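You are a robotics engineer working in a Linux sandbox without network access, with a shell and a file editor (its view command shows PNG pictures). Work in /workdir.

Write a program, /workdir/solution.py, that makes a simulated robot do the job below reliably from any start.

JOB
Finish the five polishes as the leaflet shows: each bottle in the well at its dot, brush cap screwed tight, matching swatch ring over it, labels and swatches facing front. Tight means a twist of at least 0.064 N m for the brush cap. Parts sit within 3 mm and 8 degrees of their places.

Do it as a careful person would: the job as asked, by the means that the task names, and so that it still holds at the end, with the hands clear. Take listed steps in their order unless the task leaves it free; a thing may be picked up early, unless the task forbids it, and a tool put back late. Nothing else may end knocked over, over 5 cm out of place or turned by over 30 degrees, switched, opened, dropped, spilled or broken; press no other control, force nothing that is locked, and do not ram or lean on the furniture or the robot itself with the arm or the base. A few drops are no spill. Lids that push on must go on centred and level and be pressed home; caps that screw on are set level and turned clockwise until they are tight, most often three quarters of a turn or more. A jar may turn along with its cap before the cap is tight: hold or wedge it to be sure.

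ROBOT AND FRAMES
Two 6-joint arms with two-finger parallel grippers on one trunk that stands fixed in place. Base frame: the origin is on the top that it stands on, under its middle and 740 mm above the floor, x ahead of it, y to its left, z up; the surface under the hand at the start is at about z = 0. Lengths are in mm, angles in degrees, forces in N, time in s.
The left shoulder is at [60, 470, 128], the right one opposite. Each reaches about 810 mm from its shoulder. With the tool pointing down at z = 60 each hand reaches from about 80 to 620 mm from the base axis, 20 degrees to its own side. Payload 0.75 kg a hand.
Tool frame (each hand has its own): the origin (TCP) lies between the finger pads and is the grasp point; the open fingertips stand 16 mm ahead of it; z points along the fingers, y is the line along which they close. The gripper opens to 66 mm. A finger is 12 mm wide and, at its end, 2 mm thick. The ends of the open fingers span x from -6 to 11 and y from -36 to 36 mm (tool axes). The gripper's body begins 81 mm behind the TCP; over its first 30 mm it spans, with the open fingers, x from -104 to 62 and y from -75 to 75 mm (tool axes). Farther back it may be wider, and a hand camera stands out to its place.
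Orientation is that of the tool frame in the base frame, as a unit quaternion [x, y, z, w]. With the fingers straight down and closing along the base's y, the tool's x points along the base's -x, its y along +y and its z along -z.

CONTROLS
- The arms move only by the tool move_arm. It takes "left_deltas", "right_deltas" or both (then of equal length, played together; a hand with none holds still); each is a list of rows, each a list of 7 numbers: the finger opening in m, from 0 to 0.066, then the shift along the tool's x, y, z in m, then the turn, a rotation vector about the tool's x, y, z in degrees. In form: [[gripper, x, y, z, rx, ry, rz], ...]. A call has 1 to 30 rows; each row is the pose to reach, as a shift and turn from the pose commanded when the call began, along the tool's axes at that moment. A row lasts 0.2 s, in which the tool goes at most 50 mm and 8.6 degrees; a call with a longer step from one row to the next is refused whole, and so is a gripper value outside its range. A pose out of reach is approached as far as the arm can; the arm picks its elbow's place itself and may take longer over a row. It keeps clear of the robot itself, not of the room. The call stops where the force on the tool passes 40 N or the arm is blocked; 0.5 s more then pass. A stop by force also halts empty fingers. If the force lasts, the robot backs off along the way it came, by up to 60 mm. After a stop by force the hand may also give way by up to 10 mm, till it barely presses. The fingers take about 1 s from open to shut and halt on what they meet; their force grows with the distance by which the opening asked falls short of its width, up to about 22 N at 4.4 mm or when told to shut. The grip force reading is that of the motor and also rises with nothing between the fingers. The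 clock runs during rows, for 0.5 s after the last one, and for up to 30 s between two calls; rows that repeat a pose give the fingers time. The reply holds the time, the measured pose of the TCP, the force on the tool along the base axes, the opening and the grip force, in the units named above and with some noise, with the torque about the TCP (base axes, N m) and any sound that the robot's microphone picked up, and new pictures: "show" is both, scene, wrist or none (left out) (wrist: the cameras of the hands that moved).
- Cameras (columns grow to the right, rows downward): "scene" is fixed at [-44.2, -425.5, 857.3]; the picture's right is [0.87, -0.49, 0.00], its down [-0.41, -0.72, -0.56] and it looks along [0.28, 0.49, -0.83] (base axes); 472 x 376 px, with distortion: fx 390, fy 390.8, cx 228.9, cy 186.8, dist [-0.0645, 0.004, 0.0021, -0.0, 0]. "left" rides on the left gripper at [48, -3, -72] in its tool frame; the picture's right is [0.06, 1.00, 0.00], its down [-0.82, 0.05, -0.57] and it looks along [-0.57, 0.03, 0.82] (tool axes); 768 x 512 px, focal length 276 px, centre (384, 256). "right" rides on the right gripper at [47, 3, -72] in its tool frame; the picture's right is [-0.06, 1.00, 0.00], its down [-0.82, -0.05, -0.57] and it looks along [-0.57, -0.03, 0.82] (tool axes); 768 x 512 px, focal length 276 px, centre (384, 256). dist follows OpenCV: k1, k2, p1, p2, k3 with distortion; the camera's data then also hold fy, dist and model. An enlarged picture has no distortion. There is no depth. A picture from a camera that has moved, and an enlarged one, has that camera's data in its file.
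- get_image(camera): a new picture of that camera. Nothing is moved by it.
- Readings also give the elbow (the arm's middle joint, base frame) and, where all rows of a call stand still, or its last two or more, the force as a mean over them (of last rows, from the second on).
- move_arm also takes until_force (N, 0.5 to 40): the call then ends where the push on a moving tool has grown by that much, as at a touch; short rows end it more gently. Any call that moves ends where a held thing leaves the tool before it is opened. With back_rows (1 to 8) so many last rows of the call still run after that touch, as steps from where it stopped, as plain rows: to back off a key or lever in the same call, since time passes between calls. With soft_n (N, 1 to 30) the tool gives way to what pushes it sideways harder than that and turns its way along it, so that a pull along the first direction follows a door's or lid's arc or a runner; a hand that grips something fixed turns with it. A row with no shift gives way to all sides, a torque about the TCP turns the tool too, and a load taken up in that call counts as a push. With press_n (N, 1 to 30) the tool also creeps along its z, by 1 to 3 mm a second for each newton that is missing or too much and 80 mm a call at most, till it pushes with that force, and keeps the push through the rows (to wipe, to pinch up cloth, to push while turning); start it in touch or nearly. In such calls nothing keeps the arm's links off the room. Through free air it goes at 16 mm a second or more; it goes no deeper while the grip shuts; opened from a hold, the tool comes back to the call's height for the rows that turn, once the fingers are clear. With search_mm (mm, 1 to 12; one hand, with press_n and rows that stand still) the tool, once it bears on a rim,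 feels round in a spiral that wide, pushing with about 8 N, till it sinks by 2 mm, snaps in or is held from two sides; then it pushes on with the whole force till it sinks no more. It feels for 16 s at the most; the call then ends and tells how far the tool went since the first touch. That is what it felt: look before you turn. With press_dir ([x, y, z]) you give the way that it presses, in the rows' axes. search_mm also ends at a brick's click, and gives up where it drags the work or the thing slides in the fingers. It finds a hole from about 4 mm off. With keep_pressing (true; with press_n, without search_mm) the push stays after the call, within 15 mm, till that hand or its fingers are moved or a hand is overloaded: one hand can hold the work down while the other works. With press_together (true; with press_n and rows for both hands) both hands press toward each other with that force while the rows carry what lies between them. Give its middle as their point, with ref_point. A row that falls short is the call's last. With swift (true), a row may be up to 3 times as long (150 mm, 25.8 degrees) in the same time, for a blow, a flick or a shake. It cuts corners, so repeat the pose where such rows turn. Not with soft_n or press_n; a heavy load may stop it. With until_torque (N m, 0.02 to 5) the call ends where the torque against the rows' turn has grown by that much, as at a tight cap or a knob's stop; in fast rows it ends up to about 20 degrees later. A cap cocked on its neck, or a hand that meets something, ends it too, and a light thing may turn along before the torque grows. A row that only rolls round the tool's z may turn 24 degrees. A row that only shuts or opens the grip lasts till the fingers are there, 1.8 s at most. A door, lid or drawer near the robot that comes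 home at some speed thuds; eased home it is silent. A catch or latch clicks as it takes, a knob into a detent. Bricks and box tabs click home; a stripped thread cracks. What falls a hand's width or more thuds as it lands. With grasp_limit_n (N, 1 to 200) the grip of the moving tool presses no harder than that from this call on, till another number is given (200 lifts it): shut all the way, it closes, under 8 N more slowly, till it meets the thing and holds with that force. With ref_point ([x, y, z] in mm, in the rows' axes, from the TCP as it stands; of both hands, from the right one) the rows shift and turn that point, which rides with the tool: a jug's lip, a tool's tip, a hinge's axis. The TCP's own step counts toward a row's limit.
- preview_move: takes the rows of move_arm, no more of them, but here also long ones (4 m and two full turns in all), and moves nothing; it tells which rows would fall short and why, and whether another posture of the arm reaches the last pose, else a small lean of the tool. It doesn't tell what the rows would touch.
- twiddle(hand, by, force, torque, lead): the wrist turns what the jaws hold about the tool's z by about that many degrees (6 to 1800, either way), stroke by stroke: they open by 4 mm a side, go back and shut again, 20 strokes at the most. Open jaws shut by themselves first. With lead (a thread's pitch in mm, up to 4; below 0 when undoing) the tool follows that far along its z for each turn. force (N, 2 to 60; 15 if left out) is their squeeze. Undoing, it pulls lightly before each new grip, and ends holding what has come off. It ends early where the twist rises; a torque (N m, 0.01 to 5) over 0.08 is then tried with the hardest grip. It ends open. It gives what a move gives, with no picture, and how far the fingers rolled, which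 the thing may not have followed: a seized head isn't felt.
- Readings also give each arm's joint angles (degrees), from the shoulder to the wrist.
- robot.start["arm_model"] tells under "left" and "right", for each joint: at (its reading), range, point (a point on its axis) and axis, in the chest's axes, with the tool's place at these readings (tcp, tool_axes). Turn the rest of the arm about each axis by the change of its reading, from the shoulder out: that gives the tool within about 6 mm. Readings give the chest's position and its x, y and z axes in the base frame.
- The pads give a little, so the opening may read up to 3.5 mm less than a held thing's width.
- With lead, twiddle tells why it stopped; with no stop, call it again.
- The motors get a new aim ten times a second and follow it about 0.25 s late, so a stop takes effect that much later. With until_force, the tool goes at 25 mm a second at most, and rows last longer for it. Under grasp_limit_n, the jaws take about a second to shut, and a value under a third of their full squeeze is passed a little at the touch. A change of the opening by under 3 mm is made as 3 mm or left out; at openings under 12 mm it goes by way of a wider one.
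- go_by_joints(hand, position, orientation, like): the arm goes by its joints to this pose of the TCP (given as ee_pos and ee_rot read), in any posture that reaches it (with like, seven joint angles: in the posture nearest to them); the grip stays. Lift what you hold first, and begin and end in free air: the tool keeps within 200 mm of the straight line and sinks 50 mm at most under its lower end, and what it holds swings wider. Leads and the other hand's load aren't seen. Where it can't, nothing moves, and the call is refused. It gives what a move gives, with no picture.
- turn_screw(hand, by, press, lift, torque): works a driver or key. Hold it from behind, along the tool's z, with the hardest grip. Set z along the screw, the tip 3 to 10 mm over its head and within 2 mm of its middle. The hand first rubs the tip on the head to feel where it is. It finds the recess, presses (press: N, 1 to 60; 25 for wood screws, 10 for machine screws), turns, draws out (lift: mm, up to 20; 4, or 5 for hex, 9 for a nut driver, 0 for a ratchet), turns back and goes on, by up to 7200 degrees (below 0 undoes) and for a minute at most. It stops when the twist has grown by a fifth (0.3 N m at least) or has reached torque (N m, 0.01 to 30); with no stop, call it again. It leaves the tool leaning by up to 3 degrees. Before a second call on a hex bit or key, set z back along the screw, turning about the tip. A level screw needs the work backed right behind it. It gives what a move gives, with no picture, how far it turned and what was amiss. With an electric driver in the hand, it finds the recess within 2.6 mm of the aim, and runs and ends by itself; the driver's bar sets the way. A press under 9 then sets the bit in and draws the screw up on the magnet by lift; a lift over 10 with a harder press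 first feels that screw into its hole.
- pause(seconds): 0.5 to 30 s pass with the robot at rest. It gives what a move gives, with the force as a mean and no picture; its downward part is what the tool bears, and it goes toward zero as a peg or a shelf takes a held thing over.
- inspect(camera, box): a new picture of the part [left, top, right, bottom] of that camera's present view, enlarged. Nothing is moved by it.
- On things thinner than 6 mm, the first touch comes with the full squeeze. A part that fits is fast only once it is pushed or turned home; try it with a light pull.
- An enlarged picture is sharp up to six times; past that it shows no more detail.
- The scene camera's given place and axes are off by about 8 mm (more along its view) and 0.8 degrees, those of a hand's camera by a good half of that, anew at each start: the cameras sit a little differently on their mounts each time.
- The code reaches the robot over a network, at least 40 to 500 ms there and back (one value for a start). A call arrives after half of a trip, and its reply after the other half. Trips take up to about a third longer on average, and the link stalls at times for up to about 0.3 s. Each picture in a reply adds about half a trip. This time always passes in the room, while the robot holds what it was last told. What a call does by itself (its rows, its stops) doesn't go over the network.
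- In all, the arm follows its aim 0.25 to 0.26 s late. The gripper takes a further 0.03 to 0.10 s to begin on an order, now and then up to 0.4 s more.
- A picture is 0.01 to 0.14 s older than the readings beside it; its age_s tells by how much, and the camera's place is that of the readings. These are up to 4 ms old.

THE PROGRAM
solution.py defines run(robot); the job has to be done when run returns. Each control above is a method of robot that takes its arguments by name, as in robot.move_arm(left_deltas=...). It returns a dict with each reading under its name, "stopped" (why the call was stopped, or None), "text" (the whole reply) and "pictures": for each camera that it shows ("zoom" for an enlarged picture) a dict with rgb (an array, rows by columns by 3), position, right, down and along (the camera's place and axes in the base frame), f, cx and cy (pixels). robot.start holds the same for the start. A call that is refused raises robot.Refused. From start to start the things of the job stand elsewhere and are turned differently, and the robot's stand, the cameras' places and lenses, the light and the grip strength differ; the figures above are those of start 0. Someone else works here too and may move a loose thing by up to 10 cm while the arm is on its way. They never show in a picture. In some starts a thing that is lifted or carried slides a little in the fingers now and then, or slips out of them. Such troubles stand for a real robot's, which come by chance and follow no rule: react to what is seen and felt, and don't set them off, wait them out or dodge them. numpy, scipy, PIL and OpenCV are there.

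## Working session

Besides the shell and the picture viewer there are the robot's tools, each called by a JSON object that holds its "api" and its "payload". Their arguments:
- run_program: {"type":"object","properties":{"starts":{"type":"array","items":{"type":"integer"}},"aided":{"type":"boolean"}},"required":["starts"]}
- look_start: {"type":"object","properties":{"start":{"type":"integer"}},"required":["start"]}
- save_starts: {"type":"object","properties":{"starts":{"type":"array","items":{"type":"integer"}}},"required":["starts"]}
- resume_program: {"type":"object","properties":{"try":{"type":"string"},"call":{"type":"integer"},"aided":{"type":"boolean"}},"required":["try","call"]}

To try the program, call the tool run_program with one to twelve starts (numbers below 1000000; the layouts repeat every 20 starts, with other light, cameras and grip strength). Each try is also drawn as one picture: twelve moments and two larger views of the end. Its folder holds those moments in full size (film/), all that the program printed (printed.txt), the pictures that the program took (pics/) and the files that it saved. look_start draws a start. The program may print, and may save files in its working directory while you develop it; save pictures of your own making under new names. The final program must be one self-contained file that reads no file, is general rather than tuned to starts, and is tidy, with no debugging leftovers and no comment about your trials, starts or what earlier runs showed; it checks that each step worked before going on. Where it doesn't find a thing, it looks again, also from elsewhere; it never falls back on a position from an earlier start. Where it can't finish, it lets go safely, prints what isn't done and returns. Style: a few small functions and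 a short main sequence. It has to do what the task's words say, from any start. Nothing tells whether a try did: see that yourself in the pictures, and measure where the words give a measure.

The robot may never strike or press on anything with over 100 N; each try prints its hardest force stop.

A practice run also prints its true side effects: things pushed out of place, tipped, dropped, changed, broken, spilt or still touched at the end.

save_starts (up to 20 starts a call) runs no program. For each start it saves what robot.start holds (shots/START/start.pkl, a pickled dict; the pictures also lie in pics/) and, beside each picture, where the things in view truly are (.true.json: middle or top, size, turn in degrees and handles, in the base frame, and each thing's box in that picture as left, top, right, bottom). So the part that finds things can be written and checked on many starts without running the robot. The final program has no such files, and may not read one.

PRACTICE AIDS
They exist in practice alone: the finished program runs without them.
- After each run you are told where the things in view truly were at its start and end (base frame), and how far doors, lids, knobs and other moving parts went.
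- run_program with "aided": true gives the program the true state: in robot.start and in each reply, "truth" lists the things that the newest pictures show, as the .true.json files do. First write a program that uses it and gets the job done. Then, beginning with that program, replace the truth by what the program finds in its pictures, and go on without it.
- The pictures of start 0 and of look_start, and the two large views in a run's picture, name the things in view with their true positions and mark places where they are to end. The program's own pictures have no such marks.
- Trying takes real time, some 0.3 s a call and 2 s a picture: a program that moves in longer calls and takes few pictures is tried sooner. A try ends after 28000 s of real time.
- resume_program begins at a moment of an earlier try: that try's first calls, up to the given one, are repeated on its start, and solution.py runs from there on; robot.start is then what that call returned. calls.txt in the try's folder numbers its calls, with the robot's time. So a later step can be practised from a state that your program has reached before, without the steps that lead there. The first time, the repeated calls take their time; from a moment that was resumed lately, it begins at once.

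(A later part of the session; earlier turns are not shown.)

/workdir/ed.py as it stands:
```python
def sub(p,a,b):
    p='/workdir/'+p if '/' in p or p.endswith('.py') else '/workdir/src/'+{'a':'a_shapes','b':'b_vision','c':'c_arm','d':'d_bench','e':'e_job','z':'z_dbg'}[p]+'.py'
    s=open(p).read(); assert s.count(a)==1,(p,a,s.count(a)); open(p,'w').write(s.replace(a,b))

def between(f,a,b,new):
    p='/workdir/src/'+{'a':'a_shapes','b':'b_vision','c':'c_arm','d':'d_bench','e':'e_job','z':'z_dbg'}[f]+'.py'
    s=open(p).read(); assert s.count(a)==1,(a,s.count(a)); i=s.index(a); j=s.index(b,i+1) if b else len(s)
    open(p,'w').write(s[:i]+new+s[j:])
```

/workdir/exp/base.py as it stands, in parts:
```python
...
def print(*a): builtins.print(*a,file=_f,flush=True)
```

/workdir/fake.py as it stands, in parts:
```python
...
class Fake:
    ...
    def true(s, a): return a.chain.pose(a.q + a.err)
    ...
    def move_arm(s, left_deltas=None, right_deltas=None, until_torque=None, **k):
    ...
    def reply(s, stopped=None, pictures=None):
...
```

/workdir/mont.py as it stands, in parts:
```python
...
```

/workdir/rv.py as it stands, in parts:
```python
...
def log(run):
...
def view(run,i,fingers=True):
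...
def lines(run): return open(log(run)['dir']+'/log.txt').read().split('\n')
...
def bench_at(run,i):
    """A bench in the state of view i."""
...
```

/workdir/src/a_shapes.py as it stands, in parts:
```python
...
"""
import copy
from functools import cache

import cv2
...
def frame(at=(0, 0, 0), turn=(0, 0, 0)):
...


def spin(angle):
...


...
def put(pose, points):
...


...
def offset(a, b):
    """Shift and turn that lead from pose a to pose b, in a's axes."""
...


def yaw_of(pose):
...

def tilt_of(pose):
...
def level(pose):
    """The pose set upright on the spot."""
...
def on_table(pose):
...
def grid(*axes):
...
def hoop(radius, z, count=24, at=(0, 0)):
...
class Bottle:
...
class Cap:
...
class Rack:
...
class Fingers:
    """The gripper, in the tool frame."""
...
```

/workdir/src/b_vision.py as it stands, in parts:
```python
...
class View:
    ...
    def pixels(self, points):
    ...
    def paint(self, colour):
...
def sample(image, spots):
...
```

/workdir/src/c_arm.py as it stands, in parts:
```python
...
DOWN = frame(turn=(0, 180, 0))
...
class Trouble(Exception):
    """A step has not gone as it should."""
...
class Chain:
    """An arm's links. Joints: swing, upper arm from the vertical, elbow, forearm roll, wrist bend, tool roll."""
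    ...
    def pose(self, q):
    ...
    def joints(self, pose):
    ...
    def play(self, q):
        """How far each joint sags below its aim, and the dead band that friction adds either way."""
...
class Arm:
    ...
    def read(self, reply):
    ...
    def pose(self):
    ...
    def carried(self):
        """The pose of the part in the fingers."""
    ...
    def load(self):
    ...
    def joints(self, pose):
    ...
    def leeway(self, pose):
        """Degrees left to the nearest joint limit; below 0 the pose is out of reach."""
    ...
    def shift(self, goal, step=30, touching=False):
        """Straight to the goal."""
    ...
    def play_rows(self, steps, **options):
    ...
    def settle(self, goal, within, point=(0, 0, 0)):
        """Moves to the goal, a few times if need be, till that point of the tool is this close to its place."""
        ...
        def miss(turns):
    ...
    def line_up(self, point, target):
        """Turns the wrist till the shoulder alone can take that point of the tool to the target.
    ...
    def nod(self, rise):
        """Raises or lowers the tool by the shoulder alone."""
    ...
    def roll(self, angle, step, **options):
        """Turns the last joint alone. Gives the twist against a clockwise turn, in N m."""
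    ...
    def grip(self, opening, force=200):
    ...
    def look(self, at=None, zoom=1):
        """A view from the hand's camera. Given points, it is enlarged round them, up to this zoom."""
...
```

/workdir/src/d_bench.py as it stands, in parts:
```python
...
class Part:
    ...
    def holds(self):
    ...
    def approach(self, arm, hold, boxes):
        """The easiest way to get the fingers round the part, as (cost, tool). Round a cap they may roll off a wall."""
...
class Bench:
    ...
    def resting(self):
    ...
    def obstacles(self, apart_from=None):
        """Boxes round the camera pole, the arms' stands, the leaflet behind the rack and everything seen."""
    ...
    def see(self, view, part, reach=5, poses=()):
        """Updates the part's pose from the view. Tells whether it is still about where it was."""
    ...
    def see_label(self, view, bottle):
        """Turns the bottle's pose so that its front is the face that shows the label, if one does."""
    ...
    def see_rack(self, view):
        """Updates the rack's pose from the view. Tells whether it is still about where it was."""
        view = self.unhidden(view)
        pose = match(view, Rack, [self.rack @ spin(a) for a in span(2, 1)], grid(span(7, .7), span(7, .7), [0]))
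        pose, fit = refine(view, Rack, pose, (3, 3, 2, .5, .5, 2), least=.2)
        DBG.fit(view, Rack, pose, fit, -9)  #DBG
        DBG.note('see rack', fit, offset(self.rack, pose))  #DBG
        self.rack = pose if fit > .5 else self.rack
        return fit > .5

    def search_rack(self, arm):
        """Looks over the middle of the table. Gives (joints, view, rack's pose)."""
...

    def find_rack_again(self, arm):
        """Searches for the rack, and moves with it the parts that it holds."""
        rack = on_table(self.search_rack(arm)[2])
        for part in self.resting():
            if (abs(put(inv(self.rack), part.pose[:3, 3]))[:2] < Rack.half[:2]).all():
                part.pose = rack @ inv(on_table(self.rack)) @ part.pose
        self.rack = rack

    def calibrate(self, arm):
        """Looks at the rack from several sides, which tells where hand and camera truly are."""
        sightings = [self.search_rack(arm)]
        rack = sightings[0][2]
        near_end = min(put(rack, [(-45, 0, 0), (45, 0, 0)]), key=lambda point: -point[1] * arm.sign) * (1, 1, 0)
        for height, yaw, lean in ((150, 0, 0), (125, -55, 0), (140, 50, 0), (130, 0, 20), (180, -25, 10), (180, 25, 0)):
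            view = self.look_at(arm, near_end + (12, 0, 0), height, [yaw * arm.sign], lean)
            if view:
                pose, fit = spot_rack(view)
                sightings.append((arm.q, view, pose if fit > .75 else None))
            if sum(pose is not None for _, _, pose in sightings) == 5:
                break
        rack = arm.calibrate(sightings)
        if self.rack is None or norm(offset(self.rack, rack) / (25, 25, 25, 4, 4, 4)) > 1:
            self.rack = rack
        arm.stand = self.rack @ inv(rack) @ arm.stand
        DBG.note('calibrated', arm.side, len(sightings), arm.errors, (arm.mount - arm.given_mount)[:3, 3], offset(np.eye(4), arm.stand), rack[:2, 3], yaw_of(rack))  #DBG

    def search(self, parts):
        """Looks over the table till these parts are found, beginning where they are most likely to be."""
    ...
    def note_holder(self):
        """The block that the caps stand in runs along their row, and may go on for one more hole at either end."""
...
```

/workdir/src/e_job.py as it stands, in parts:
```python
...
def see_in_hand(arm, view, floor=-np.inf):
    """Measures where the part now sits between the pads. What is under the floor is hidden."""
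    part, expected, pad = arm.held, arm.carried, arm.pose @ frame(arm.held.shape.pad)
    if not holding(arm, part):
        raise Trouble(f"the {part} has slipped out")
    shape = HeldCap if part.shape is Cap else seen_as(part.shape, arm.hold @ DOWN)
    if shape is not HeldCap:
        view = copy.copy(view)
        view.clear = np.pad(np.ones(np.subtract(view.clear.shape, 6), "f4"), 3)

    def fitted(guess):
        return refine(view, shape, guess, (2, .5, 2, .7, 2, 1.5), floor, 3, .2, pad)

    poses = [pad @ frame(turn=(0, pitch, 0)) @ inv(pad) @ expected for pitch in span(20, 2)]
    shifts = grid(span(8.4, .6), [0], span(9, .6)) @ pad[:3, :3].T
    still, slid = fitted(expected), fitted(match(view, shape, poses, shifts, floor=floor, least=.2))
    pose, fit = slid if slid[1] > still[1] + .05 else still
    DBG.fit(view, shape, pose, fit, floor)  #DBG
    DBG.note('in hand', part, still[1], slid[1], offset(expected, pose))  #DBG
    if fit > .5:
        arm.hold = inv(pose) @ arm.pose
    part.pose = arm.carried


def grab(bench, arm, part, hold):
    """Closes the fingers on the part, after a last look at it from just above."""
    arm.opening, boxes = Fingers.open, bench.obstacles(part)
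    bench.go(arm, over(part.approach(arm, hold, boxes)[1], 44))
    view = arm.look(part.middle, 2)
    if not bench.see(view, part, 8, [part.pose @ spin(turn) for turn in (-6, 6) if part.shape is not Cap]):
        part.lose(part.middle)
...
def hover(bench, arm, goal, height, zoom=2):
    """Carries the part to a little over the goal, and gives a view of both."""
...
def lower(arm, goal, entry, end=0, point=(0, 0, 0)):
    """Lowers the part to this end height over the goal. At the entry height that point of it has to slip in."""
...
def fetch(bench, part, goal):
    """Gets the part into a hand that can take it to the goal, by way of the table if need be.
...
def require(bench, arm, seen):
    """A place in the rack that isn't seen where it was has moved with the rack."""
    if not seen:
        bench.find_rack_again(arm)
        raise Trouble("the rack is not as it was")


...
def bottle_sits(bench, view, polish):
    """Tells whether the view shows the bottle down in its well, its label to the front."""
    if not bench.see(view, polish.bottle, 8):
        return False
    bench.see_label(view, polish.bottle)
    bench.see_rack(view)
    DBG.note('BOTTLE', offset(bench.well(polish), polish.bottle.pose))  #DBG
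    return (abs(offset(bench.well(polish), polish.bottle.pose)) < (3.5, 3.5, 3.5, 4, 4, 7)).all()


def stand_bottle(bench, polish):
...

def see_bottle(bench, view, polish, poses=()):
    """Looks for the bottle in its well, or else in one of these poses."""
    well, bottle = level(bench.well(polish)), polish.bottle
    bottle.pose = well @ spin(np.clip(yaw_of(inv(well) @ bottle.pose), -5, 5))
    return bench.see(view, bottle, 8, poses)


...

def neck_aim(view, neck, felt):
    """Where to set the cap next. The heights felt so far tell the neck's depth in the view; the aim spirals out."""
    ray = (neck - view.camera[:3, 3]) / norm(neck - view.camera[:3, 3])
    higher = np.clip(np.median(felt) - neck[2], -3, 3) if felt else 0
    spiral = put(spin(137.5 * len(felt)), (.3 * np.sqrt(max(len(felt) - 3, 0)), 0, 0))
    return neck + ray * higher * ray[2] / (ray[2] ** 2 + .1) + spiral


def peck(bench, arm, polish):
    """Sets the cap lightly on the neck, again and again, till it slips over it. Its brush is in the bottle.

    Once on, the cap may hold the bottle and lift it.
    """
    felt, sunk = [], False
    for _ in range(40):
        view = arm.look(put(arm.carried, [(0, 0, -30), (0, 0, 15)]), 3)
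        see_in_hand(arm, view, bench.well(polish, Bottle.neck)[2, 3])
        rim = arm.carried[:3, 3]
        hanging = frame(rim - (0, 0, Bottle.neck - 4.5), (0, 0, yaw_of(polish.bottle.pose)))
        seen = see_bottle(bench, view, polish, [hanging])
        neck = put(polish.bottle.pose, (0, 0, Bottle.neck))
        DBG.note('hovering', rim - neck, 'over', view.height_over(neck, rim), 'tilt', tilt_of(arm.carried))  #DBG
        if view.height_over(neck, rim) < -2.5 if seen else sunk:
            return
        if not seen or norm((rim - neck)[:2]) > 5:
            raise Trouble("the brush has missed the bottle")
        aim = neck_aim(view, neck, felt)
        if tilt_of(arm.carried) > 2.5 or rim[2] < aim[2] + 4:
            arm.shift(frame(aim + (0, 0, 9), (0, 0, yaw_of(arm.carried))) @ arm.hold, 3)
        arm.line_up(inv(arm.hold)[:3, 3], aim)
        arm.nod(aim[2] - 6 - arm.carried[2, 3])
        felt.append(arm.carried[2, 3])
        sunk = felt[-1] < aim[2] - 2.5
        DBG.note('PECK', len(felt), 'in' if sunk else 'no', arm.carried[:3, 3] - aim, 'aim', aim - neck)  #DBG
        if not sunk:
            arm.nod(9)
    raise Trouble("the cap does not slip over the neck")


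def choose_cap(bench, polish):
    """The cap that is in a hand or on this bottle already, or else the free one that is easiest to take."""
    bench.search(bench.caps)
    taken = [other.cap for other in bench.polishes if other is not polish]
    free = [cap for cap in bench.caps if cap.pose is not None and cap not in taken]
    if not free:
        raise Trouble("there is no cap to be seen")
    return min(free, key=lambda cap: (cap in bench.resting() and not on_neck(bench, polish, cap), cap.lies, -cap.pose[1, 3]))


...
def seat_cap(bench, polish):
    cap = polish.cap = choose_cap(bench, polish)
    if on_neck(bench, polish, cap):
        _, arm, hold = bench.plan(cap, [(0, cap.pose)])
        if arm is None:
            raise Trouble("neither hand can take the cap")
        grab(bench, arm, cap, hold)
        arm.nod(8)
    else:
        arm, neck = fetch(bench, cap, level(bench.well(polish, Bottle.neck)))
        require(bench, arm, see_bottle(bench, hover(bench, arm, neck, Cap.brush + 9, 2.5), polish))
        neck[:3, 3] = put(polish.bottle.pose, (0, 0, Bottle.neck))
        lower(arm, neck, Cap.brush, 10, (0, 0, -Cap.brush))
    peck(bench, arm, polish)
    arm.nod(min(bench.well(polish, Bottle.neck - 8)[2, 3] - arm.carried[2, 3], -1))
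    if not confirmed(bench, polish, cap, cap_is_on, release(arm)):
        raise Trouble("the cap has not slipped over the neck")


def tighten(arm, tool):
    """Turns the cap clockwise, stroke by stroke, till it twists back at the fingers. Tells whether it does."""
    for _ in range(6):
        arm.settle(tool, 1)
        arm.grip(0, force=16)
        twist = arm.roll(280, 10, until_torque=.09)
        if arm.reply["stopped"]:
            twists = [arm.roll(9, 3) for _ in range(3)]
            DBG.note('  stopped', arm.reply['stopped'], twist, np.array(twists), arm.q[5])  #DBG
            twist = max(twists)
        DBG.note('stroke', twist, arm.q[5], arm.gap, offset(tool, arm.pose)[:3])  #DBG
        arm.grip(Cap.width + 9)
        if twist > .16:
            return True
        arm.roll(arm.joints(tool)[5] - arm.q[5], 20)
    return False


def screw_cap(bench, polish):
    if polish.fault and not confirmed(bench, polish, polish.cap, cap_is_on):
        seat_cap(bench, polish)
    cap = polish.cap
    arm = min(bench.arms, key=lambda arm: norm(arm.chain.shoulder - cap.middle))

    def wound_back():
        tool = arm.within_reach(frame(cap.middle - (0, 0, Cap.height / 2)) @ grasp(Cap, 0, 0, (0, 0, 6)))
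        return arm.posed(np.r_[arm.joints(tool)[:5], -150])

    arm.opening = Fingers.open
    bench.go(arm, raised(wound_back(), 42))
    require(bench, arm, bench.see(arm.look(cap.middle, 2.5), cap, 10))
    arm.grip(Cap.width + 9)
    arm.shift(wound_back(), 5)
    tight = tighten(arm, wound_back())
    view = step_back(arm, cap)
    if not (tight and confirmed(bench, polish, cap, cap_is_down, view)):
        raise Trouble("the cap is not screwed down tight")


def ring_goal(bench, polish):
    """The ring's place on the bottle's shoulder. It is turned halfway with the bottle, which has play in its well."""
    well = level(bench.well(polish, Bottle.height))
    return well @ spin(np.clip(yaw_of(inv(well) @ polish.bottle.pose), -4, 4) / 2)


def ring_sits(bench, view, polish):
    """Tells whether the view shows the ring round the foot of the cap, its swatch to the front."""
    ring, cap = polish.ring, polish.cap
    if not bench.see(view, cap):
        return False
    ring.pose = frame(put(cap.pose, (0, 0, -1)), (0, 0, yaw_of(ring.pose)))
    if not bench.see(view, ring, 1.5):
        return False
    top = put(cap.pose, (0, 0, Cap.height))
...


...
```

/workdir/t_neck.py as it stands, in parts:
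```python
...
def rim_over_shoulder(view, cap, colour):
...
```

```bash
cd /workdir && for s in 136 139 302 303 301; do grep -B2 "RIM" runs/024_start$s/log.txt | grep -v "^--" | paste - - - | awk -v s=$s '{for(i=1;i<=NF;i++) if($i=="RIM") r=$(i+1); if(r>44.0) print s, $0}' | sed -E 's/ +[0-9]+ c[0-9]+//g; s/\t/ /g; s/  */ /g' | cut -c1-230; done; grep -A8 "v83 hovering" runs/024_start139/log.txt | cut -c1-120;  grep -A8 "v85 hovering" runs/024_start302/log.txt | cut -c1-120
```

```text
136 v143 see gold cap 0.93 [-0.1 -0.13 -5.61 0.87 -0.45 -0.93] 1143 c698 v143 see pink bottle 0.59 [ 6.76 -0.87 1.33 -1.01 0.63 -1.68] 1143 c698 v143 RIM 48.62 [ 0. -7.26 -1.93] 0.98 1.19
136 v145 see gold cap 0.91 [-0.15 0.33 -5. 0.83 -0.16 -1.78] 1147 c701 v145 see pink bottle 0.69 [ 1.95 -5.71 1.62 -0.33 -3.5 -0.35] 1147 c701 v145 RIM 47.50 [-5.82 0.17 -1.55] 0.84 3.52
139 v71 see gold cap 0.95 [-0.93 1.93 1.29 0.05 -0.62 -1.72] v71 see teal bottle 0.60 [ 6.63 1.27 0.07 -1.86 1.09 1.13] v71 RIM 52.82 [1.5 8.1 6.25] 0.63 2.15
139 v84 see gold cap 0.93 [0.84 2.02 2.05 0.44 0.15 2.12] v84 see pink bottle 0.50 [ 1.13 -5.73 0.4 0.33 -0.38 -1.77] v84 RIM 52.91 [ 7.94 -1.68 6.66] 0.46 0.50
139 v86 see gold cap 0.95 [ 0.71 2.03 1.88 0.19 -0.08 1.82] v86 see pink bottle 0.90 [ 0.46 1.07 -0.25 -0.49 0.77 -0.16] v86 RIM 44.77 [0.87 0.06 7.14] 0.21 0.92
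139 v91 see gold cap 0.91 [ 0.07 2.39 -3.63 0.26 -0.04 0.97] v91 see pink bottle 0.53 [ 0.52 -7.09 -1.19 1.82 -0.77 0.51] v91 RIM 57.69 [10.57 -2.27 2.58] 0.27 1.98
302 v88 see gold cap 0.90 [-0.96 1.48 1.74 0.19 0.03 -0.46] v88 see red bottle 0.87 [-1.26 -1.28 1.35 -1.2 0.52 0.4 ] v88 RIM 44.73 [ 1.78 -0.03 5.4 ] 0.19 1.31
302 v91 see gold cap 0.99 [-0.4 0.66 1.39 0.71 0.11 1.1 ] v91 see red bottle 0.71 [ 0.3 4.3 0.68 0.76 -1.27 -0.35] v91 RIM 46.70 [-3.37 -0.06 5.72] 0.72 1.48
302 v158 see gold cap 0.93 [ 0.37 -2.92 -5.78 0.72 0.74 -0.44] 1574 c896 v158 see red bottle 0.50 [-7.7 -2.89 0.66 -1. 0.15 -0.83] 1574 c896 v158 RIM 49.18 [-0.82 -7.96 -1.44] 1.03 1.02
303 v50 see gold cap 0.95 [ 0.26 0.75 0.21 0.19 -0.82 1.72] v50 see yellow bottle 0.85 [ 2.34 0.17 0.71 -0.37 0.68 -0.63] v50 RIM 44.44 [-0.54 2.61 4.51] 0.84 0.78
303 v199 see gold cap 0.98 [-0.54 1.28 -5.26 0.92 0.8 3.05] 1227 c724 v199 see yellow bottle 0.67 [-6.58 1.83 2.18 0.25 -0.39 -1.27] 1227 c724 v199 RIM 44.73 [ 0.48 -6.15 -2.44] 1.22 0.46
 667 c430 v83 hovering [-0.75  0.47 -3.94] over -5.01 tilt 0.68
 674 c435 v84 see gold cap 0.93 [0.84 2.02 2.05 0.44 0.15 2.12]
 674 c435 v84 see pink bottle 0.50 [ 1.13 -5.73  0.4   0.33 -0.38 -1.77]
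 674 c435 v84 RIM 52.91 [ 7.94 -1.68  6.66] 0.46 0.50
 677 c438 v86 see gold cap 0.95 [ 0.71  2.03  1.88  0.19 -0.08  1.82]
 677 c438 v86 see pink bottle 0.90 [ 0.46  1.07 -0.25 -0.49  0.77 -0.16]
 677 c438 v86 RIM 44.77 [0.87 0.06 7.14] 0.21 0.92
 677 c438 v86 see gold cap 0.91 [-0.01 -0.04  0.09  0.03  0.03  1.34]
 677 c438 v86 TROUBLE the cap has not slipped over the neck
 687 c433 v85 hovering [-0.13 -0.05 -5.42] over -5.55 tilt 2.80
 693 c438 v86 see gold cap 0.92 [-1.35  3.73  1.96 -0.35 -0.54  0.11]
 693 c438 v86 see red bottle 0.27 [ 7.68  1.33  1.62 -3.17  1.53 -2.26]
 701 c442 v88 see gold cap 0.90 [-0.96  1.48  1.74  0.19  0.03 -0.46]
 701 c442 v88 see red bottle 0.87 [-1.26 -1.28  1.35 -1.2   0.52  0.4 ]
 701 c442 v88 RIM 44.73 [ 1.78 -0.03  5.4 ] 0.19 1.31
 701 c442 v88 see gold cap 0.86 [ 0.    0.01 -0.04 -0.02  0.    0.75]
 701 c442 v88 TROUBLE the cap has not slipped over the neck
 703 c444 v88 ===== seat_cap red
```

```bash
cd /workdir && cat > an_z.py <<'E'
import glob,re,numpy as np
np.set_printoptions(precision=1,suppress=True,linewidth=190)
R={}
for f in sorted(glob.glob('runs/024_start*/log.txt')):
    L=open(f).read().split('\n'); st=None
    for n,l in enumerate(L):
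        if '=====' in l: st=l.split()[4]; did=False
        if 'stroke' in l or 'PECK' in l: did=True
        if 'see gold cap' in l and did and 'bottle' in L[n+1] :
            v=np.array(re.search(r'\[(.*)\]',l).group(1).split(),float)
            R.setdefault(st,[]).append((v[2],np.hypot(v[3],v[4]),float(l.split()[6]),np.hypot(v[0],v[1])))
for k,v in R.items():
    v=np.array(sorted(v)); print(k); print(v.T)
E
python3 an_z.py
```

```text
seat_cap
[[-1.7 -0.7 -0.1  0.1  0.2  0.3  0.4  0.5  0.6  0.6  0.7  0.8  0.9  0.9  0.9  1.   1.1  1.2  1.2  1.3  1.3  1.4  1.4  1.4  1.6  1.6  1.6  1.7  1.9  1.9  1.9  1.9  2.   2.   2.3  2.6  2.8
   3.2  3.6  3.6]
 [ 2.2  1.3  0.5  0.7  0.8  0.9  0.6  0.8  0.6  0.6  0.8  0.5  0.4  0.5  0.2  0.6  0.2  0.6  0.5  0.5  0.6  0.5  0.2  0.5  0.4  0.1  0.7  0.2  1.2  0.2  0.4  0.2  0.6  0.5  0.1  0.6  0.3
   9.3  5.3 11.2]
 [ 0.5  0.9  0.9  1.   0.9  0.9  1.   0.9  1.   1.   0.9  1.   0.9  0.9  0.9  1.   0.9  1.   1.   0.9  0.9  0.9  0.9  0.9  0.9  0.9  0.8  0.9  1.   0.9  1.   1.   0.9  0.9  0.9  0.9  0.9
   0.6  0.7  0.8]
 [10.3  1.9  1.3  2.3  0.8  0.9  1.8  1.7  2.8  0.8  2.4  1.   1.2  1.7  2.7  0.4  1.2  2.2  0.5  0.7  2.1  0.4  2.3  0.2  1.5  0.8  2.6  1.8  1.4  2.2  2.   3.1  4.   2.2  3.   1.4  2.5
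   5.5  3.9  4.2]]
screw_cap
[[-5.8 -5.8 -5.6 -5.6 -5.6 -5.6 -5.5 -5.3 -5.2 -5.2 -5.2 -5.1 -5.  -5.  -5.  -5.  -4.9 -4.8 -4.8 -4.7 -4.7 -4.7 -4.5 -4.5 -4.4 -4.1 -4.  -4.  -3.9 -3.8 -3.7 -3.6 -3.2 -2.4]
 [ 0.8  1.   0.8  1.   0.7  0.7  0.1  1.2  1.5  2.   1.   1.1  0.7  0.8  1.3  0.3  0.5  0.4  1.3  0.9  1.1  0.2  0.2  0.8  0.6  2.6  0.1  0.2  0.1  0.2  0.5  0.3  0.3  0.3]
 [ 0.9  0.9  0.9  0.9  0.9  0.9  1.   1.   0.9  0.8  0.9  0.9  0.9  0.9  0.9  0.9  0.8  0.8  0.9  0.9  0.9  0.9  0.9  0.9  0.9  0.9  0.9  0.9  0.9  0.9  1.   0.9  0.9  0.9]
 [ 1.3  2.9  0.7  0.2  2.6  0.6  2.1  1.4  1.5  1.5  0.5  0.3  0.3  0.4  0.6  3.   0.7  3.1  1.6  0.8  0.6  0.6  1.7  2.3  0.6  1.9  2.4  2.7  2.4  1.   1.4  2.4  2.2  3.3]]
```

```bash
cd /workdir && cp -r src src_bak_024 && cat > e1.py <<'E'
from ed import sub, between
sub('a','painted = hoop(11, height, 12)[:, :3]','painted = hoop(11, height - 3, 12)[:, :3]')
sub('b','def label_share(view, pose):','''def rim_over_shoulder(view, cap, colour):
    """How high the cap's rim is over the bottle's shoulder: the way down the near side of the neck to the paint."""
    x, y, _ = (view.camera - cap)[:3, 3]
    depths = np.arange(36, 3.5, -.25)
    points = put(frame(cap[:3, 3], (0, 0, np.degrees(np.arctan2(y, x)))), grid([6.1], (-1.5, 0, 1.5), -depths))
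    painted = np.cumsum(sample(view.paint(colour), view.pixels(points)).reshape(3, -1).mean(0) - .5)
    return depths[(painted - np.minimum.accumulate(painted)).argmax()]


def label_share(view, pose):''')
# aim after a stop
sub('c','''            if self.reply["stopped"]:
                self.aim = self.q
                raise Trouble(self.reply["stopped"])
            if not touching:
                self.trim[rising, range(6)] += .45 * np.clip(q - self.q, -.5, .5) * (abs(q - before) > .1)
                self.trim = np.clip(self.trim, -.8, .8)
''','''            if self.reply["stopped"]:
                raise Trouble(self.reply["stopped"])
            if not touching:
                lack = (q - self.q) * (abs(q - before) > .1)
                self.trim[rising, range(6)] += .45 * np.clip(lack, -.5, .5)
                self.trim = np.clip(self.trim + .4 * np.clip(lack - np.clip(lack, -.5, .5), -1, 1), -2, 2)
''')
sub('c','''        self.read(self.robot.move_arm(**{self.side + "_deltas": rows}, **options))
''','''        self.read(self.robot.move_arm(**{self.side + "_deltas": rows}, **options))
        if self.reply["stopped"]:
            self.aim = self.q + self.chain.play(self.q)[0]
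''')
sub('c','''        self.play_rows([(0, 0, 0, 0, 0, angle * (k + 1) / count) for k in range(count)], **options)
        self.aim = self.q if self.reply["stopped"] else self.aim + (0, 0, 0, 0, 0, angle)
''','''        self.aim = self.aim + (0, 0, 0, 0, 0, angle)
        self.play_rows([(0, 0, 0, 0, 0, angle * (k + 1) / count) for k in range(count)], **options)
''')
sub('c','''grasp_limit_n=force)
        if self.reply["stopped"]:
            self.aim = self.q
''','''grasp_limit_n=force)
''')
E
python3 e1.py; cat drift.py | head -40
```

```text
exec(open('/workdir/rv.py').read())
start=pickle.load(open('/workdir/shots/0/start.pkl','rb'))
for run in sys.argv[1:]:
    L=log(run); txt=lines(run)
    stops=[float(l.split()[0]) for l in txt if ' stopped ' in l and 'TROUBLE' not in l]
    t_screw=min(float(l.split()[0]) for l in txt if 'screw_cap' in l); t_ring=min([float(l.split()[0]) for l in txt if 'hang_ring' in l] or [1e9]); t_cap=min(float(l.split()[0]) for l in txt if 'seat_cap' in l)
    for side in ('left','right'):
        ch=Chain(start,side); out=[]
        for name,a,b in (('bottles',0,t_cap),('caps',t_cap,t_screw),('screw',t_screw,t_ring),('rings',t_ring,1e9)):
            D=[]
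            for m in L['moves']:
                d=m['goal']-m['before']
                if m['side']==side and a<m['t']<b and not m['touching'] and not m['stopped'] and (abs(d[:3])>.7).all():
                    sag,band=ch.play(m['goal']); true_aim=m['q']+sag+band*np.sign(d)
                    D.append((ch.pose(m['aims'][-1])-ch.pose(true_aim))[:3,3])
            if len(D)>3: out.append('%s %s±%.1f'%(name,np.median(D,0).round(1),np.median(norm(D-np.median(D,0),axis=1))))
        print(run[-3:],side[0],' | '.join(out))
```

```bash
cd /workdir && cat > an_stop.py <<'E'
exec(open('/workdir/rv.py').read())
start=pickle.load(open('/workdir/shots/0/start.pkl','rb'))
rows=[]
for s in (123,136,139,301,302,303,304):
    M=log('024_start%d'%s)['moves']
    for side in ('left','right'):
        ch=Chain(start,side); ms=[m for m in M if m['side']==side]
        resets=[i for i in range(1,len(ms)) if abs(ms[i]['aim']-ms[i-1]['aims'][-1])[:5].max()>.05]
        def observed(a,b):
            D=[]
            for m in ms[a:b]:
                d=m['goal']-m['before']
                if not m['touching'] and not m['stopped'] and (abs(d[:3])>.7).all():
                    sag,band=ch.play(m['goal']); D.append((m['q']+sag+band*np.sign(d)-m['aims'][-1])[:3])
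            return np.median(D[:4],0) if D else None
        for k,i in enumerate(resets):
            o=observed(i,resets[k+1] if k+1<len(resets) else len(ms)); p=observed(max(resets[k-1] if k else 0,i-8),i)
            if o is None or p is None: continue
            A=ch.play(ms[i]['aim'])[0][:3]; B=(ms[i-1]['aims'][-1]-ms[i]['aim'])[:3]+p
            rows.append(np.r_[o,A,B])
R=np.array(rows); print(len(R)); print(R[:12])
print('A',(R[:,:3]-R[:,3:6]).mean(0),(R[:,:3]-R[:,3:6]).std(0)); print('B',(R[:,:3]-R[:,6:]).mean(0),(R[:,:3]-R[:,6:]).std(0))
E
python3 an_stop.py
```

```text
18
[[ -0.01  -0.38  -0.62   0.    -0.7   -0.56   0.08  -1.13  -0.71]
 [ -0.07  -0.65  -0.69   0.    -0.99  -0.78  -0.2   -1.85  -0.4 ]
 [  0.12  -0.62  -0.78   0.    -1.02  -0.8   -0.03  -1.87  -0.28]
 [ -0.    -0.17  -0.64   0.    -0.61  -0.48  -0.1    1.68   0.71]
 [ -0.02  -0.48  -0.72   0.    -0.74  -0.59  -0.38  -1.36  -0.86]
 [ -0.35  -0.11  -0.68   0.    -0.92  -0.73  -0.16  -0.12  -0.59]
 [ -0.09  -0.81  -0.39   0.    -0.88  -0.69  -0.03  -1.83  -0.3 ]
 [ -0.42  -0.52  -0.62   0.    -0.93  -0.73   0.1    0.1   -1.37]
 [  0.09  -0.39  -0.82   0.    -0.77  -0.61  -0.02  -1.17  -0.62]
 [ -0.05  -0.78  -0.52   0.    -1.01  -0.8    0.08  -1.84  -0.49]
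 [  0.02  -0.39  -1.08   0.    -0.86  -0.68 -23.37  -7.37  16.07]
 [ -0.    -0.4   -0.92   0.    -0.94  -0.74   0.11  -1.44  -0.91]]
A [-0.07  0.27  0.08] [0.15 0.23 0.3 ]
B [ 1.32  0.39 -1.15] [5.36 2.   4.01]
```

```bash
cd /workdir && cat > e2.py <<'E'
from ed import sub, between
between('e','def see_bottle(bench, view, polish, poses=()):','def neck_aim(view, neck, felt):','''def see_neck(bench, view, polish):
    """The top of the neck, as it is unless the brush tips the bottle; None if the view doesn't show the bottle."""
    well, bottle = level(bench.well(polish)), polish.bottle
    last = frame((*np.clip(offset(well, bottle.pose)[:2], -8, 8), 0), (0, 0, np.clip(yaw_of(inv(well) @ bottle.pose), -5, 5)))
    bottle.pose = well @ last
    if not bench.see(view, bottle, 6, [well]):
        return None
    return put(level(bottle.pose) if tilt_of(bottle.pose) > 2 else bottle.pose, (0, 0, Bottle.neck))


def rim_height(bench, view, polish):
    """How high the cap's rim is over the bottle's shoulder; infinite unless the view shows the cap upright there."""
    bench.see_rack(view)
    polish.cap.pose = level(bench.well(polish, Bottle.height + 5))
    seen = bench.see(view, polish.cap, 10)
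    DBG.note('RIM', offset(bench.well(polish, Bottle.height), polish.cap.pose), tilt_of(polish.cap.pose))  #DBG
    return offset(bench.well(polish, Bottle.height), polish.cap.pose)[2] if seen and tilt_of(polish.cap.pose) < 4 else np.inf


def cap_is_on(bench, view, polish):
    return rim_height(bench, view, polish) < Bottle.neck - Bottle.height - 1.5


def cap_is_down(bench, view, polish):
    return rim_height(bench, view, polish) < 3.5


''')
between('e','def peck(bench, arm, polish):','def choose_cap(bench, polish):','''def peck(bench, arm, polish):
    """Sets the cap lightly on the neck, again and again, till it slips over it. Its brush is in the bottle.

    Once on, the cap holds the bottle and would lift it, so the hand rises only after a look or a clear miss.
    """
    felt = []
    for _ in range(40):
        view = arm.look(put(arm.carried, [(0, 0, -30), (0, 0, 15)]), 3)
        see_in_hand(arm, view, bench.well(polish, Bottle.neck)[2, 3])
        above = rim_over_shoulder(view, arm.carried, polish.colour) - (Bottle.neck - Bottle.height)
        DBG.note('hovering', above, 'tilt', tilt_of(arm.carried))  #DBG
        if above < -2.5:
            return
        if above < 3:
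            arm.nod(9 - above)
            continue
        neck = see_neck(bench, view, polish)
        if neck is None or norm((arm.carried[:3, 3] - neck)[:2]) > 5:
            raise Trouble("the brush has missed the bottle")
        if len(felt) == 14 or tilt_of(polish.bottle.pose) > 6:
            break
        aim = neck_aim(view, neck, felt)
        if tilt_of(arm.carried) > 2.5:
            arm.shift(frame(aim + (0, 0, 9), (0, 0, yaw_of(arm.carried))) @ arm.hold, 3)
        arm.line_up(inv(arm.hold)[:3, 3], aim)
        with suppress(Trouble):
            arm.nod(aim[2] - 6 - arm.carried[2, 3])
        felt.append(arm.carried[2, 3])
        DBG.note('PECK', len(felt), arm.carried[:3, 3] - aim, 'aim', aim - neck)  #DBG
        if felt[-1] > aim[2] - 1.2:
            arm.nod(9)
    raise Trouble("the cap does not slip over the neck")


''')
sub('a','import copy\n','import copy\nfrom contextlib import suppress\n')
sub('e','''        grab(bench, arm, cap, hold)
        arm.nod(8)
''','''        grab(bench, arm, cap, hold)
''')
sub('e','''        arm, neck = fetch(bench, cap, level(bench.well(polish, Bottle.neck)))
        require(bench, arm, see_bottle(bench, hover(bench, arm, neck, Cap.brush + 9, 2.5), polish))
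        neck[:3, 3] = put(polish.bottle.pose, (0, 0, Bottle.neck))
        lower(arm, neck, Cap.brush, 10, (0, 0, -Cap.brush))
''','''        arm, goal = fetch(bench, cap, level(bench.well(polish, Bottle.neck)))
        neck = see_neck(bench, hover(bench, arm, goal, Cap.brush + 9, 2.5), polish)
        require(bench, arm, neck is not None)
        goal[:3, 3] = neck
        lower(arm, goal, Cap.brush, 10, (0, 0, -Cap.brush))
''')
between('e','def tighten(arm, tool):','def screw_cap(bench, polish):','''def tighten(arm, tool):
    """Turns the cap clockwise, stroke by stroke, till it twists back at the fingers. Tells whether it does."""
    for _ in range(4):
        arm.settle(tool, 1)
        arm.grip(0, force=16)
        if abs(arm.gap - Cap.width) > 3.7:
            break
        twist = arm.roll(280, 10, until_torque=.09)
        DBG.note('stroke', arm.reply['stopped'], twist, arm.q[5], arm.gap, offset(tool, arm.pose)[:3])  #DBG
        tight = bool(arm.reply["stopped"]) and any(arm.roll(9, 3) > .095 for _ in range(3))
        DBG.note('  then', tight, arm.reply[arm.side + '_torque'][2], arm.q[5], arm.gap, offset(tool, arm.pose)[:3])  #DBG
        arm.grip(Cap.width + 9)
        if tight:
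            return True
        arm.roll(arm.joints(tool)[5] - arm.q[5], 20)
    arm.grip(Cap.width + 9)
    return False


''')
between('e','def ring_goal(bench, polish):','def ring_sits(bench, view, polish):','''def ring_goal(bench, polish):
    """The ring's place on the bottle's shoulder. Tightening has turned the bottle by the play that it has in its well."""
    return level(bench.well(polish, Bottle.height)) @ spin(-1.5)


''')
sub('d','''        self.rack = pose if fit > .5 else self.rack
        return fit > .5
''','''        if fit > .5:
            self.move_rack(pose)
        return fit > .5

    def move_rack(self, pose):
        """Enters the rack's new pose. The parts that it holds go with it."""
        for part in self.resting():
            if (abs(put(inv(self.rack), part.pose[:3, 3]))[:2] < Rack.half[:2]).all():
                part.pose = level(pose) @ inv(level(self.rack)) @ part.pose
        self.rack = pose
''')
between('d','    def find_rack_again(self, arm):','    def calibrate(self, arm):','')
sub('e','bench.find_rack_again(arm)','bench.move_rack(on_table(bench.search_rack(arm)[2]))')
sub('e','''    if not bench.see(view, polish.bottle, 8):
        return False
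    bench.see_label(view, polish.bottle)
    bench.see_rack(view)
''','''    bench.see_rack(view)
    if not bench.see(view, polish.bottle, 8):
        return False
    bench.see_label(view, polish.bottle)
''')
E
python3 e2.py && cat > t_rim.py <<'E'
exec(open('/workdir/rv.py').read())
N=[]
class _D2(_D):
    def note(s,*a): N.append(a)
DBG=_D2()
for s in sys.argv[1:]:
    run='024_start'+s; L=lines(run); out=''
    for n,l in enumerate(L):
        w=l.split()
        if '=====' in l: col=w[5]; st=w[4]
        if ' RIM ' in l:
            i=int(w[2][1:]); V,v=view(run,i); b,arm=bench_at(run,i)
            pol=[p for p in b.polishes if p.colour==col][0]
            pol.cap=min([c for c in b.caps if c.pose is not None],key=lambda c:norm(c.middle-b.well(pol)[:3,3]))
            N.clear(); h=rim_height(b,V,pol)
            out+='%s%d r%.2f z%.1f h%.1f | '%(st[:2],i,N[0][1],N[0][2][2],h)
    print(s,out)
E
python3 t_rim.py 123 136 139 302 304
```

```text
123 se55 r0.30 z0.3 h5.1 | se61 r0.86 z0.0 h5.7 | se63 r0.77 z0.7 h5.7 | se70 r0.81 z0.6 h6.0 | se79 r0.97 z1.5 hinf | se81 r0.86 z0.4 h3.4 | se87 r0.92 z0.0 h5.8 | sc89 r0.89 z0.5 h0.0 | sc91 r0.87 z2.7 h-2.2 | sc93 r0.99 z0.2 h-0.1 | sc95 r0.97 z0.2 h0.8 | 
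136 se49 r0.51 z-0.5 h5.7 | se65 r0.96 z-0.1 h6.1 | se70 r0.98 z0.2 h5.8 | se95 r0.99 z0.7 h6.1 | sc137 r0.78 z-0.6 h0.9 | sc139 r0.99 z-0.2 h0.3 | sc141 r0.99 z0.8 h-1.1 | sc143 r1.00 z0.3 h-1.1 | sc145 r0.84 z0.7 h-0.6 | sc147 r0.90 z0.5 h-0.6 | sc149 r0.59 z2.5 h-3.6 | 
139 se40 r0.13 z-0.5 h6.1 | se62 r0.82 z-0.2 h6.4 | se71 r0.91 z0.4 h5.9 | se73 r0.82 z1.7 h5.7 | se79 r0.71 z1.0 h6.0 | se84 r0.55 z1.7 h5.4 | se86 r0.85 z1.8 h5.8 | se89 r0.97 z0.6 h5.9 | sc91 r0.95 z1.5 h0.0 | sc93 r0.94 z1.6 h-0.2 | sc95 r0.98 z2.8 h-0.0 | sc97 r0.98 z1.9 h-0.0 | sc99 r0.99 z0.7 h-0.1 | 
302 se88 r0.84 z1.2 h5.7 | se91 r0.94 z0.1 h6.5 | se93 r0.86 z0.9 h5.6 | se99 r0.92 z2.3 h5.9 | se108 r0.92 z1.7 h5.3 | se113 r0.99 z0.6 h6.0 | sc117 r0.90 z1.1 h-0.4 | sc154 r0.99 z0.4 h0.7 | sc156 r0.97 z0.8 h0.4 | sc158 r0.98 z0.3 h-1.7 | sc160 r0.87 z0.1 h0.4 | sc162 r0.91 z0.2 h-0.4 | sc164 r0.97 z0.2 h0.2 | 
304 se40 r0.57 z-1.1 h6.7 | se44 r0.88 z-1.1 hinf | se57 r0.85 z-1.7 h6.5 | se59 r0.88 z-1.3 hinf | se64 r0.99 z-1.2 h5.4 | se70 r0.68 z-0.1 hinf | se104 r0.85 z1.1 h5.9 | sc106 r0.85 z-0.1 h-0.0 | sc131 r0.86 z-0.0 h0.2 | sc133 r0.90 z0.5 h-1.1 | sc135 r0.65 z0.4 h-0.0 | 
```

```bash
cd /workdir && grep -E " v(79|81) see gold" runs/024_start123/log.txt | cut -c1-100; cat > t_ly.py <<'E'
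exec(open('/workdir/rv.py').read())
for s,i in ((123,87),(301,70),(302,113),(303,193),(307,137)):
    run='024_start%d'%s; b,arm=bench_at(run,i)
    first=next(k for k,v in enumerate(log(run)['views']) if sum(p is not None for p in v['parts'][5:10])>=5 or k==i)
    b0,_=bench_at(run,first); b0.note_holder(); b.holder=b0.holder
    for c in b.caps:
        if c.pose is not None and c.lies:
            rel=b.holder[0]@c.pose; boxes=b.obstacles(c)
            print(s,'cap',c.middle,'axis',c.pose[:3,2],'in holder frame',put(b.holder[0],c.middle),'half',b.holder[1])
            for a in b.arms:
                for h in c.holds():
                    cost,tool=c.approach(a,h,boxes)
                    bulk=Fingers.bulk(c.opening); pts=put(tool,bulk)
                    rooms=(abs(pts@boxes[0][:,:3,:3].transpose(0,2,1)+boxes[0][:,None,:3,3])-boxes[1]).max(2).min(1)
                    if a.side=='right': print('   lean %.0f cost %.0f leeway %.0f room %.1f box %d'%(tilt_of(h@DOWN),cost,a.leeway(tool),rooms.min(),rooms.argmin()))
E
python3 t_ly.py
```

```text
 535 c371 v79 see gold cap 0.65 [-2.12  3.26  3.64 -3.93 -3.5  -0.28]
 538 c374 v81 see gold cap 0.52 [-6.23  8.21 -1.74 -2.03  0.79 -0.68]
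 538 c374 v81 see gold cap 0.57 [ 0.04  0.39 -0.8  -0.5  -0.25 -0.35]
123 cap [ 349.72 -260.71   15.04] axis [-0.08  1.   -0.02] in holder frame [ -0.39 -24.86  -3.96] half [158.46  14.5   19.  ]
   lean 55 cost inf leeway 39 room -14.2 box 1
   lean 65 cost inf leeway 44 room -14.0 box 1
   lean 90 cost inf leeway 38 room -11.1 box 1
   lean 90 cost inf leeway 38 room -11.1 box 1
   lean 115 cost inf leeway 29 room -11.0 box 1
301 cap [ 282.95 -295.44   14.85] axis [0.04 1.   0.02] in holder frame [-16.69  23.86  -4.15] half [135.46  14.5   19.  ]
   lean 55 cost inf leeway 45 room -14.1 box 1
   lean 65 cost inf leeway 40 room -14.1 box 1
   lean 90 cost inf leeway 27 room -11.4 box 1
   lean 90 cost inf leeway 26 room -11.5 box 1
   lean 115 cost inf leeway 17 room -12.5 box 1
302 cap [ 592.45 -118.09   12.73] axis [ 0.97  0.22 -0.01] in holder frame [ 243.01 -209.53   -6.27] half [157.88  14.5   19.  ]
   lean 55 cost inf leeway -15 room -35.0 box 4
   lean 65 cost inf leeway -15 room -49.2 box 4
   lean 90 cost inf leeway -15 room -73.7 box 4
   lean 90 cost inf leeway -15 room -74.2 box 4
   lean 115 cost inf leeway 19 room -74.3 box 4
307 cap [ 361.15 -348.75   14.7 ] axis [ 0.34  0.94 -0.01] in holder frame [-83.85  24.07  -4.3 ] half [112.38  14.5   19.  ]
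   lean 55 cost inf leeway 39 room -13.6 box 1
   lean 65 cost inf leeway 47 room -12.7 box 1
   lean 90 cost inf leeway 36 room -11.4 box 1
   lean 90 cost inf leeway 36 room -11.4 box 1
   lean 115 cost inf leeway 23 room -8.3 box 1
307 cap [ 364.73 -612.97   13.62] axis [ 0.02  1.   -0.05] in holder frame [-347.86   35.32   -5.38] half [112.38  14.5   19.  ]
   lean 55 cost 8 leeway 31 room 32.5 box 24
   lean 65 cost 6 leeway 32 room 45.3 box 25
   lean 90 cost 1 leeway 35 room 93.6 box 25
   lean 90 cost 1 leeway 35 room 137.8 box 24
   lean 115 cost 4 leeway 32 room 145.2 box 25
```

```bash
cd /workdir && python3 - <<'E'
import json,glob,numpy as np
for s in (1,2,3,4,7,8,12,14,17):
    T={}
    for f in glob.glob(f'shots/{s}/pics/*.true.json'):
        d=json.load(open(f)); d=d['things'] if isinstance(d,dict) and 'things' in d else d
        for t in (d if isinstance(d,list) else d.values()): T[t['name']]=t
    if s==1: print(list(T)); print([t for n,t in T.items() if 'cap' in n][0])
    print(s,[(n[:12],[round(x) for x in t.get('middle',t.get('top'))],t.get('turn')) for n,t in T.items() if 'cap' in n and (t.get('middle',t.get('top'))[2]<30) or 'holder' in n or 'stand' in n])
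E
grep -E "spot gold|stray gold" runs/024_start302/log.txt | awk '$8>0.5' | cut -c1-90 | head -12;  grep -E "spot gold|stray gold" runs/024_start307/log.txt | awk '$8>0.5' | cut -c1-90 | head -8
```

```text
['house color rack', 'house polish bottle', 'swatch ring', 'brush cap']
{'name': 'brush cap', 'centre': [312.0, -349.0, 41.0], 'size': [18.0, 18.0, 62.0], 'yaw': -90.0, 'tilt': 0, 'foot_top_z': [10.0, 72.0]}
 590 c343 v68 spot gold cap 0 0.88 [ 385.67 -272.96   35.91]
 590 c343 v68 spot gold cap 0 0.84 [ 386.15 -319.32   35.41]
 590 c343 v68 spot gold cap 0 0.73 [ 386.22 -365.     35.83]
 596 c347 v70 spot gold cap 0 0.92 [ 388.97 -456.69   36.33]
 599 c349 v71 spot gold cap 1 0.55 [ 418.8  -394.62   13.65]
 606 c353 v73 spot gold cap 1 0.62 [ 575.88 -121.9    12.92]
1685 c980 v179 stray gold cap 0 False
2109 c1243 v332 stray gold cap 0 False
 740 c372 v112 spot gold cap 0 0.91 [ 377.88 -217.38   36.68]
 740 c372 v112 spot gold cap 0 0.83 [ 379.61 -263.92   38.08]
 740 c372 v112 spot gold cap 0 0.83 [ 383.08 -309.99   36.85]
 740 c372 v112 spot gold cap 1 0.63 [ 355.41 -364.75   14.92]
 744 c374 v113 spot gold cap 1 0.64 [ 364.34 -629.95   14.45]Traceback (most recent call last):
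  File "<stdin>", line 8, in <module>
TypeError: 'NoneType' object is not subscriptable
```

```bash
cd /workdir && python3 - <<'E'
import json,glob,numpy as np
for s in (1,2,3,4,7,8,12,14,17):
    T={}
    for f in glob.glob(f'shots/{s}/pics/*.true.json'):
        d=json.load(open(f)); d=d['things'] if isinstance(d,dict) and 'things' in d else d
        for t in (d if isinstance(d,list) else d.values()):
            if 'cap' in t['name']: T[tuple(t['centre'])]=t
    st=np.array(sorted([c for c in T if c[2]>30],key=lambda c:c[1])); ly=[c for c in T if c[2]<30]
    u=(st[-1]-st[0])/np.linalg.norm(st[-1]-st[0])
    print(s,len(st),st[0,:2],st[-1,:2],[(c,T[c]['yaw'],T[c]['tilt'],'off %.1f'%np.cross(u,np.subtract(c,st[0]))[2]) for c in ly])
E
python3 mont.py /tmp/m.png 3 520 runs/024_start302/v071.jpg runs/024_start302/v073.jpg runs/024_start307/v113.jpg runs/024_start307/v112.jpg runs/024_start304/v072.jpg runs/024_start304/v073.jpg
```

```text
1 4 [ 312. -349.] [ 312. -165.] [((285.0, -310.0, 15.0), 86.0, 91, 'off 27.0')]
2 4 [ 380. -452.] [ 380. -268.] [((411.0, -391.0, 15.0), -99.0, 91, 'off -31.0')]
3 4 [ 318. -353.] [ 326. -169.] [((348.0, -277.0, 15.0), 93.0, 91, 'off -26.7')]
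4 4 [ 281. -401.] [ 287. -217.] [((256.0, -358.0, 15.0), -100.0, 91, 'off 26.4')]
7 4 [ 378. -397.] [ 365. -214.] [((344.0, -357.0, 15.0), 85.0, 91, 'off 31.1')]
8 4 [ 330. -352.] [ 330. -214.] [((357.0, -161.0, 15.0), 10.0, 91, 'off -27.0')]
12 4 [ 380. -402.] [ 380. -264.] [((352.0, -229.0, 15.0), 87.0, 91, 'off 28.0')]
14 4 [ 356. -453.] [ 368. -270.] [((390.0, -315.0, 15.0), -90.0, 91, 'off -24.9')]
17 4 [ 390. -445.] [ 400. -261.] [((419.0, -403.0, 15.0), -97.0, 91, 'off -26.7')]
```

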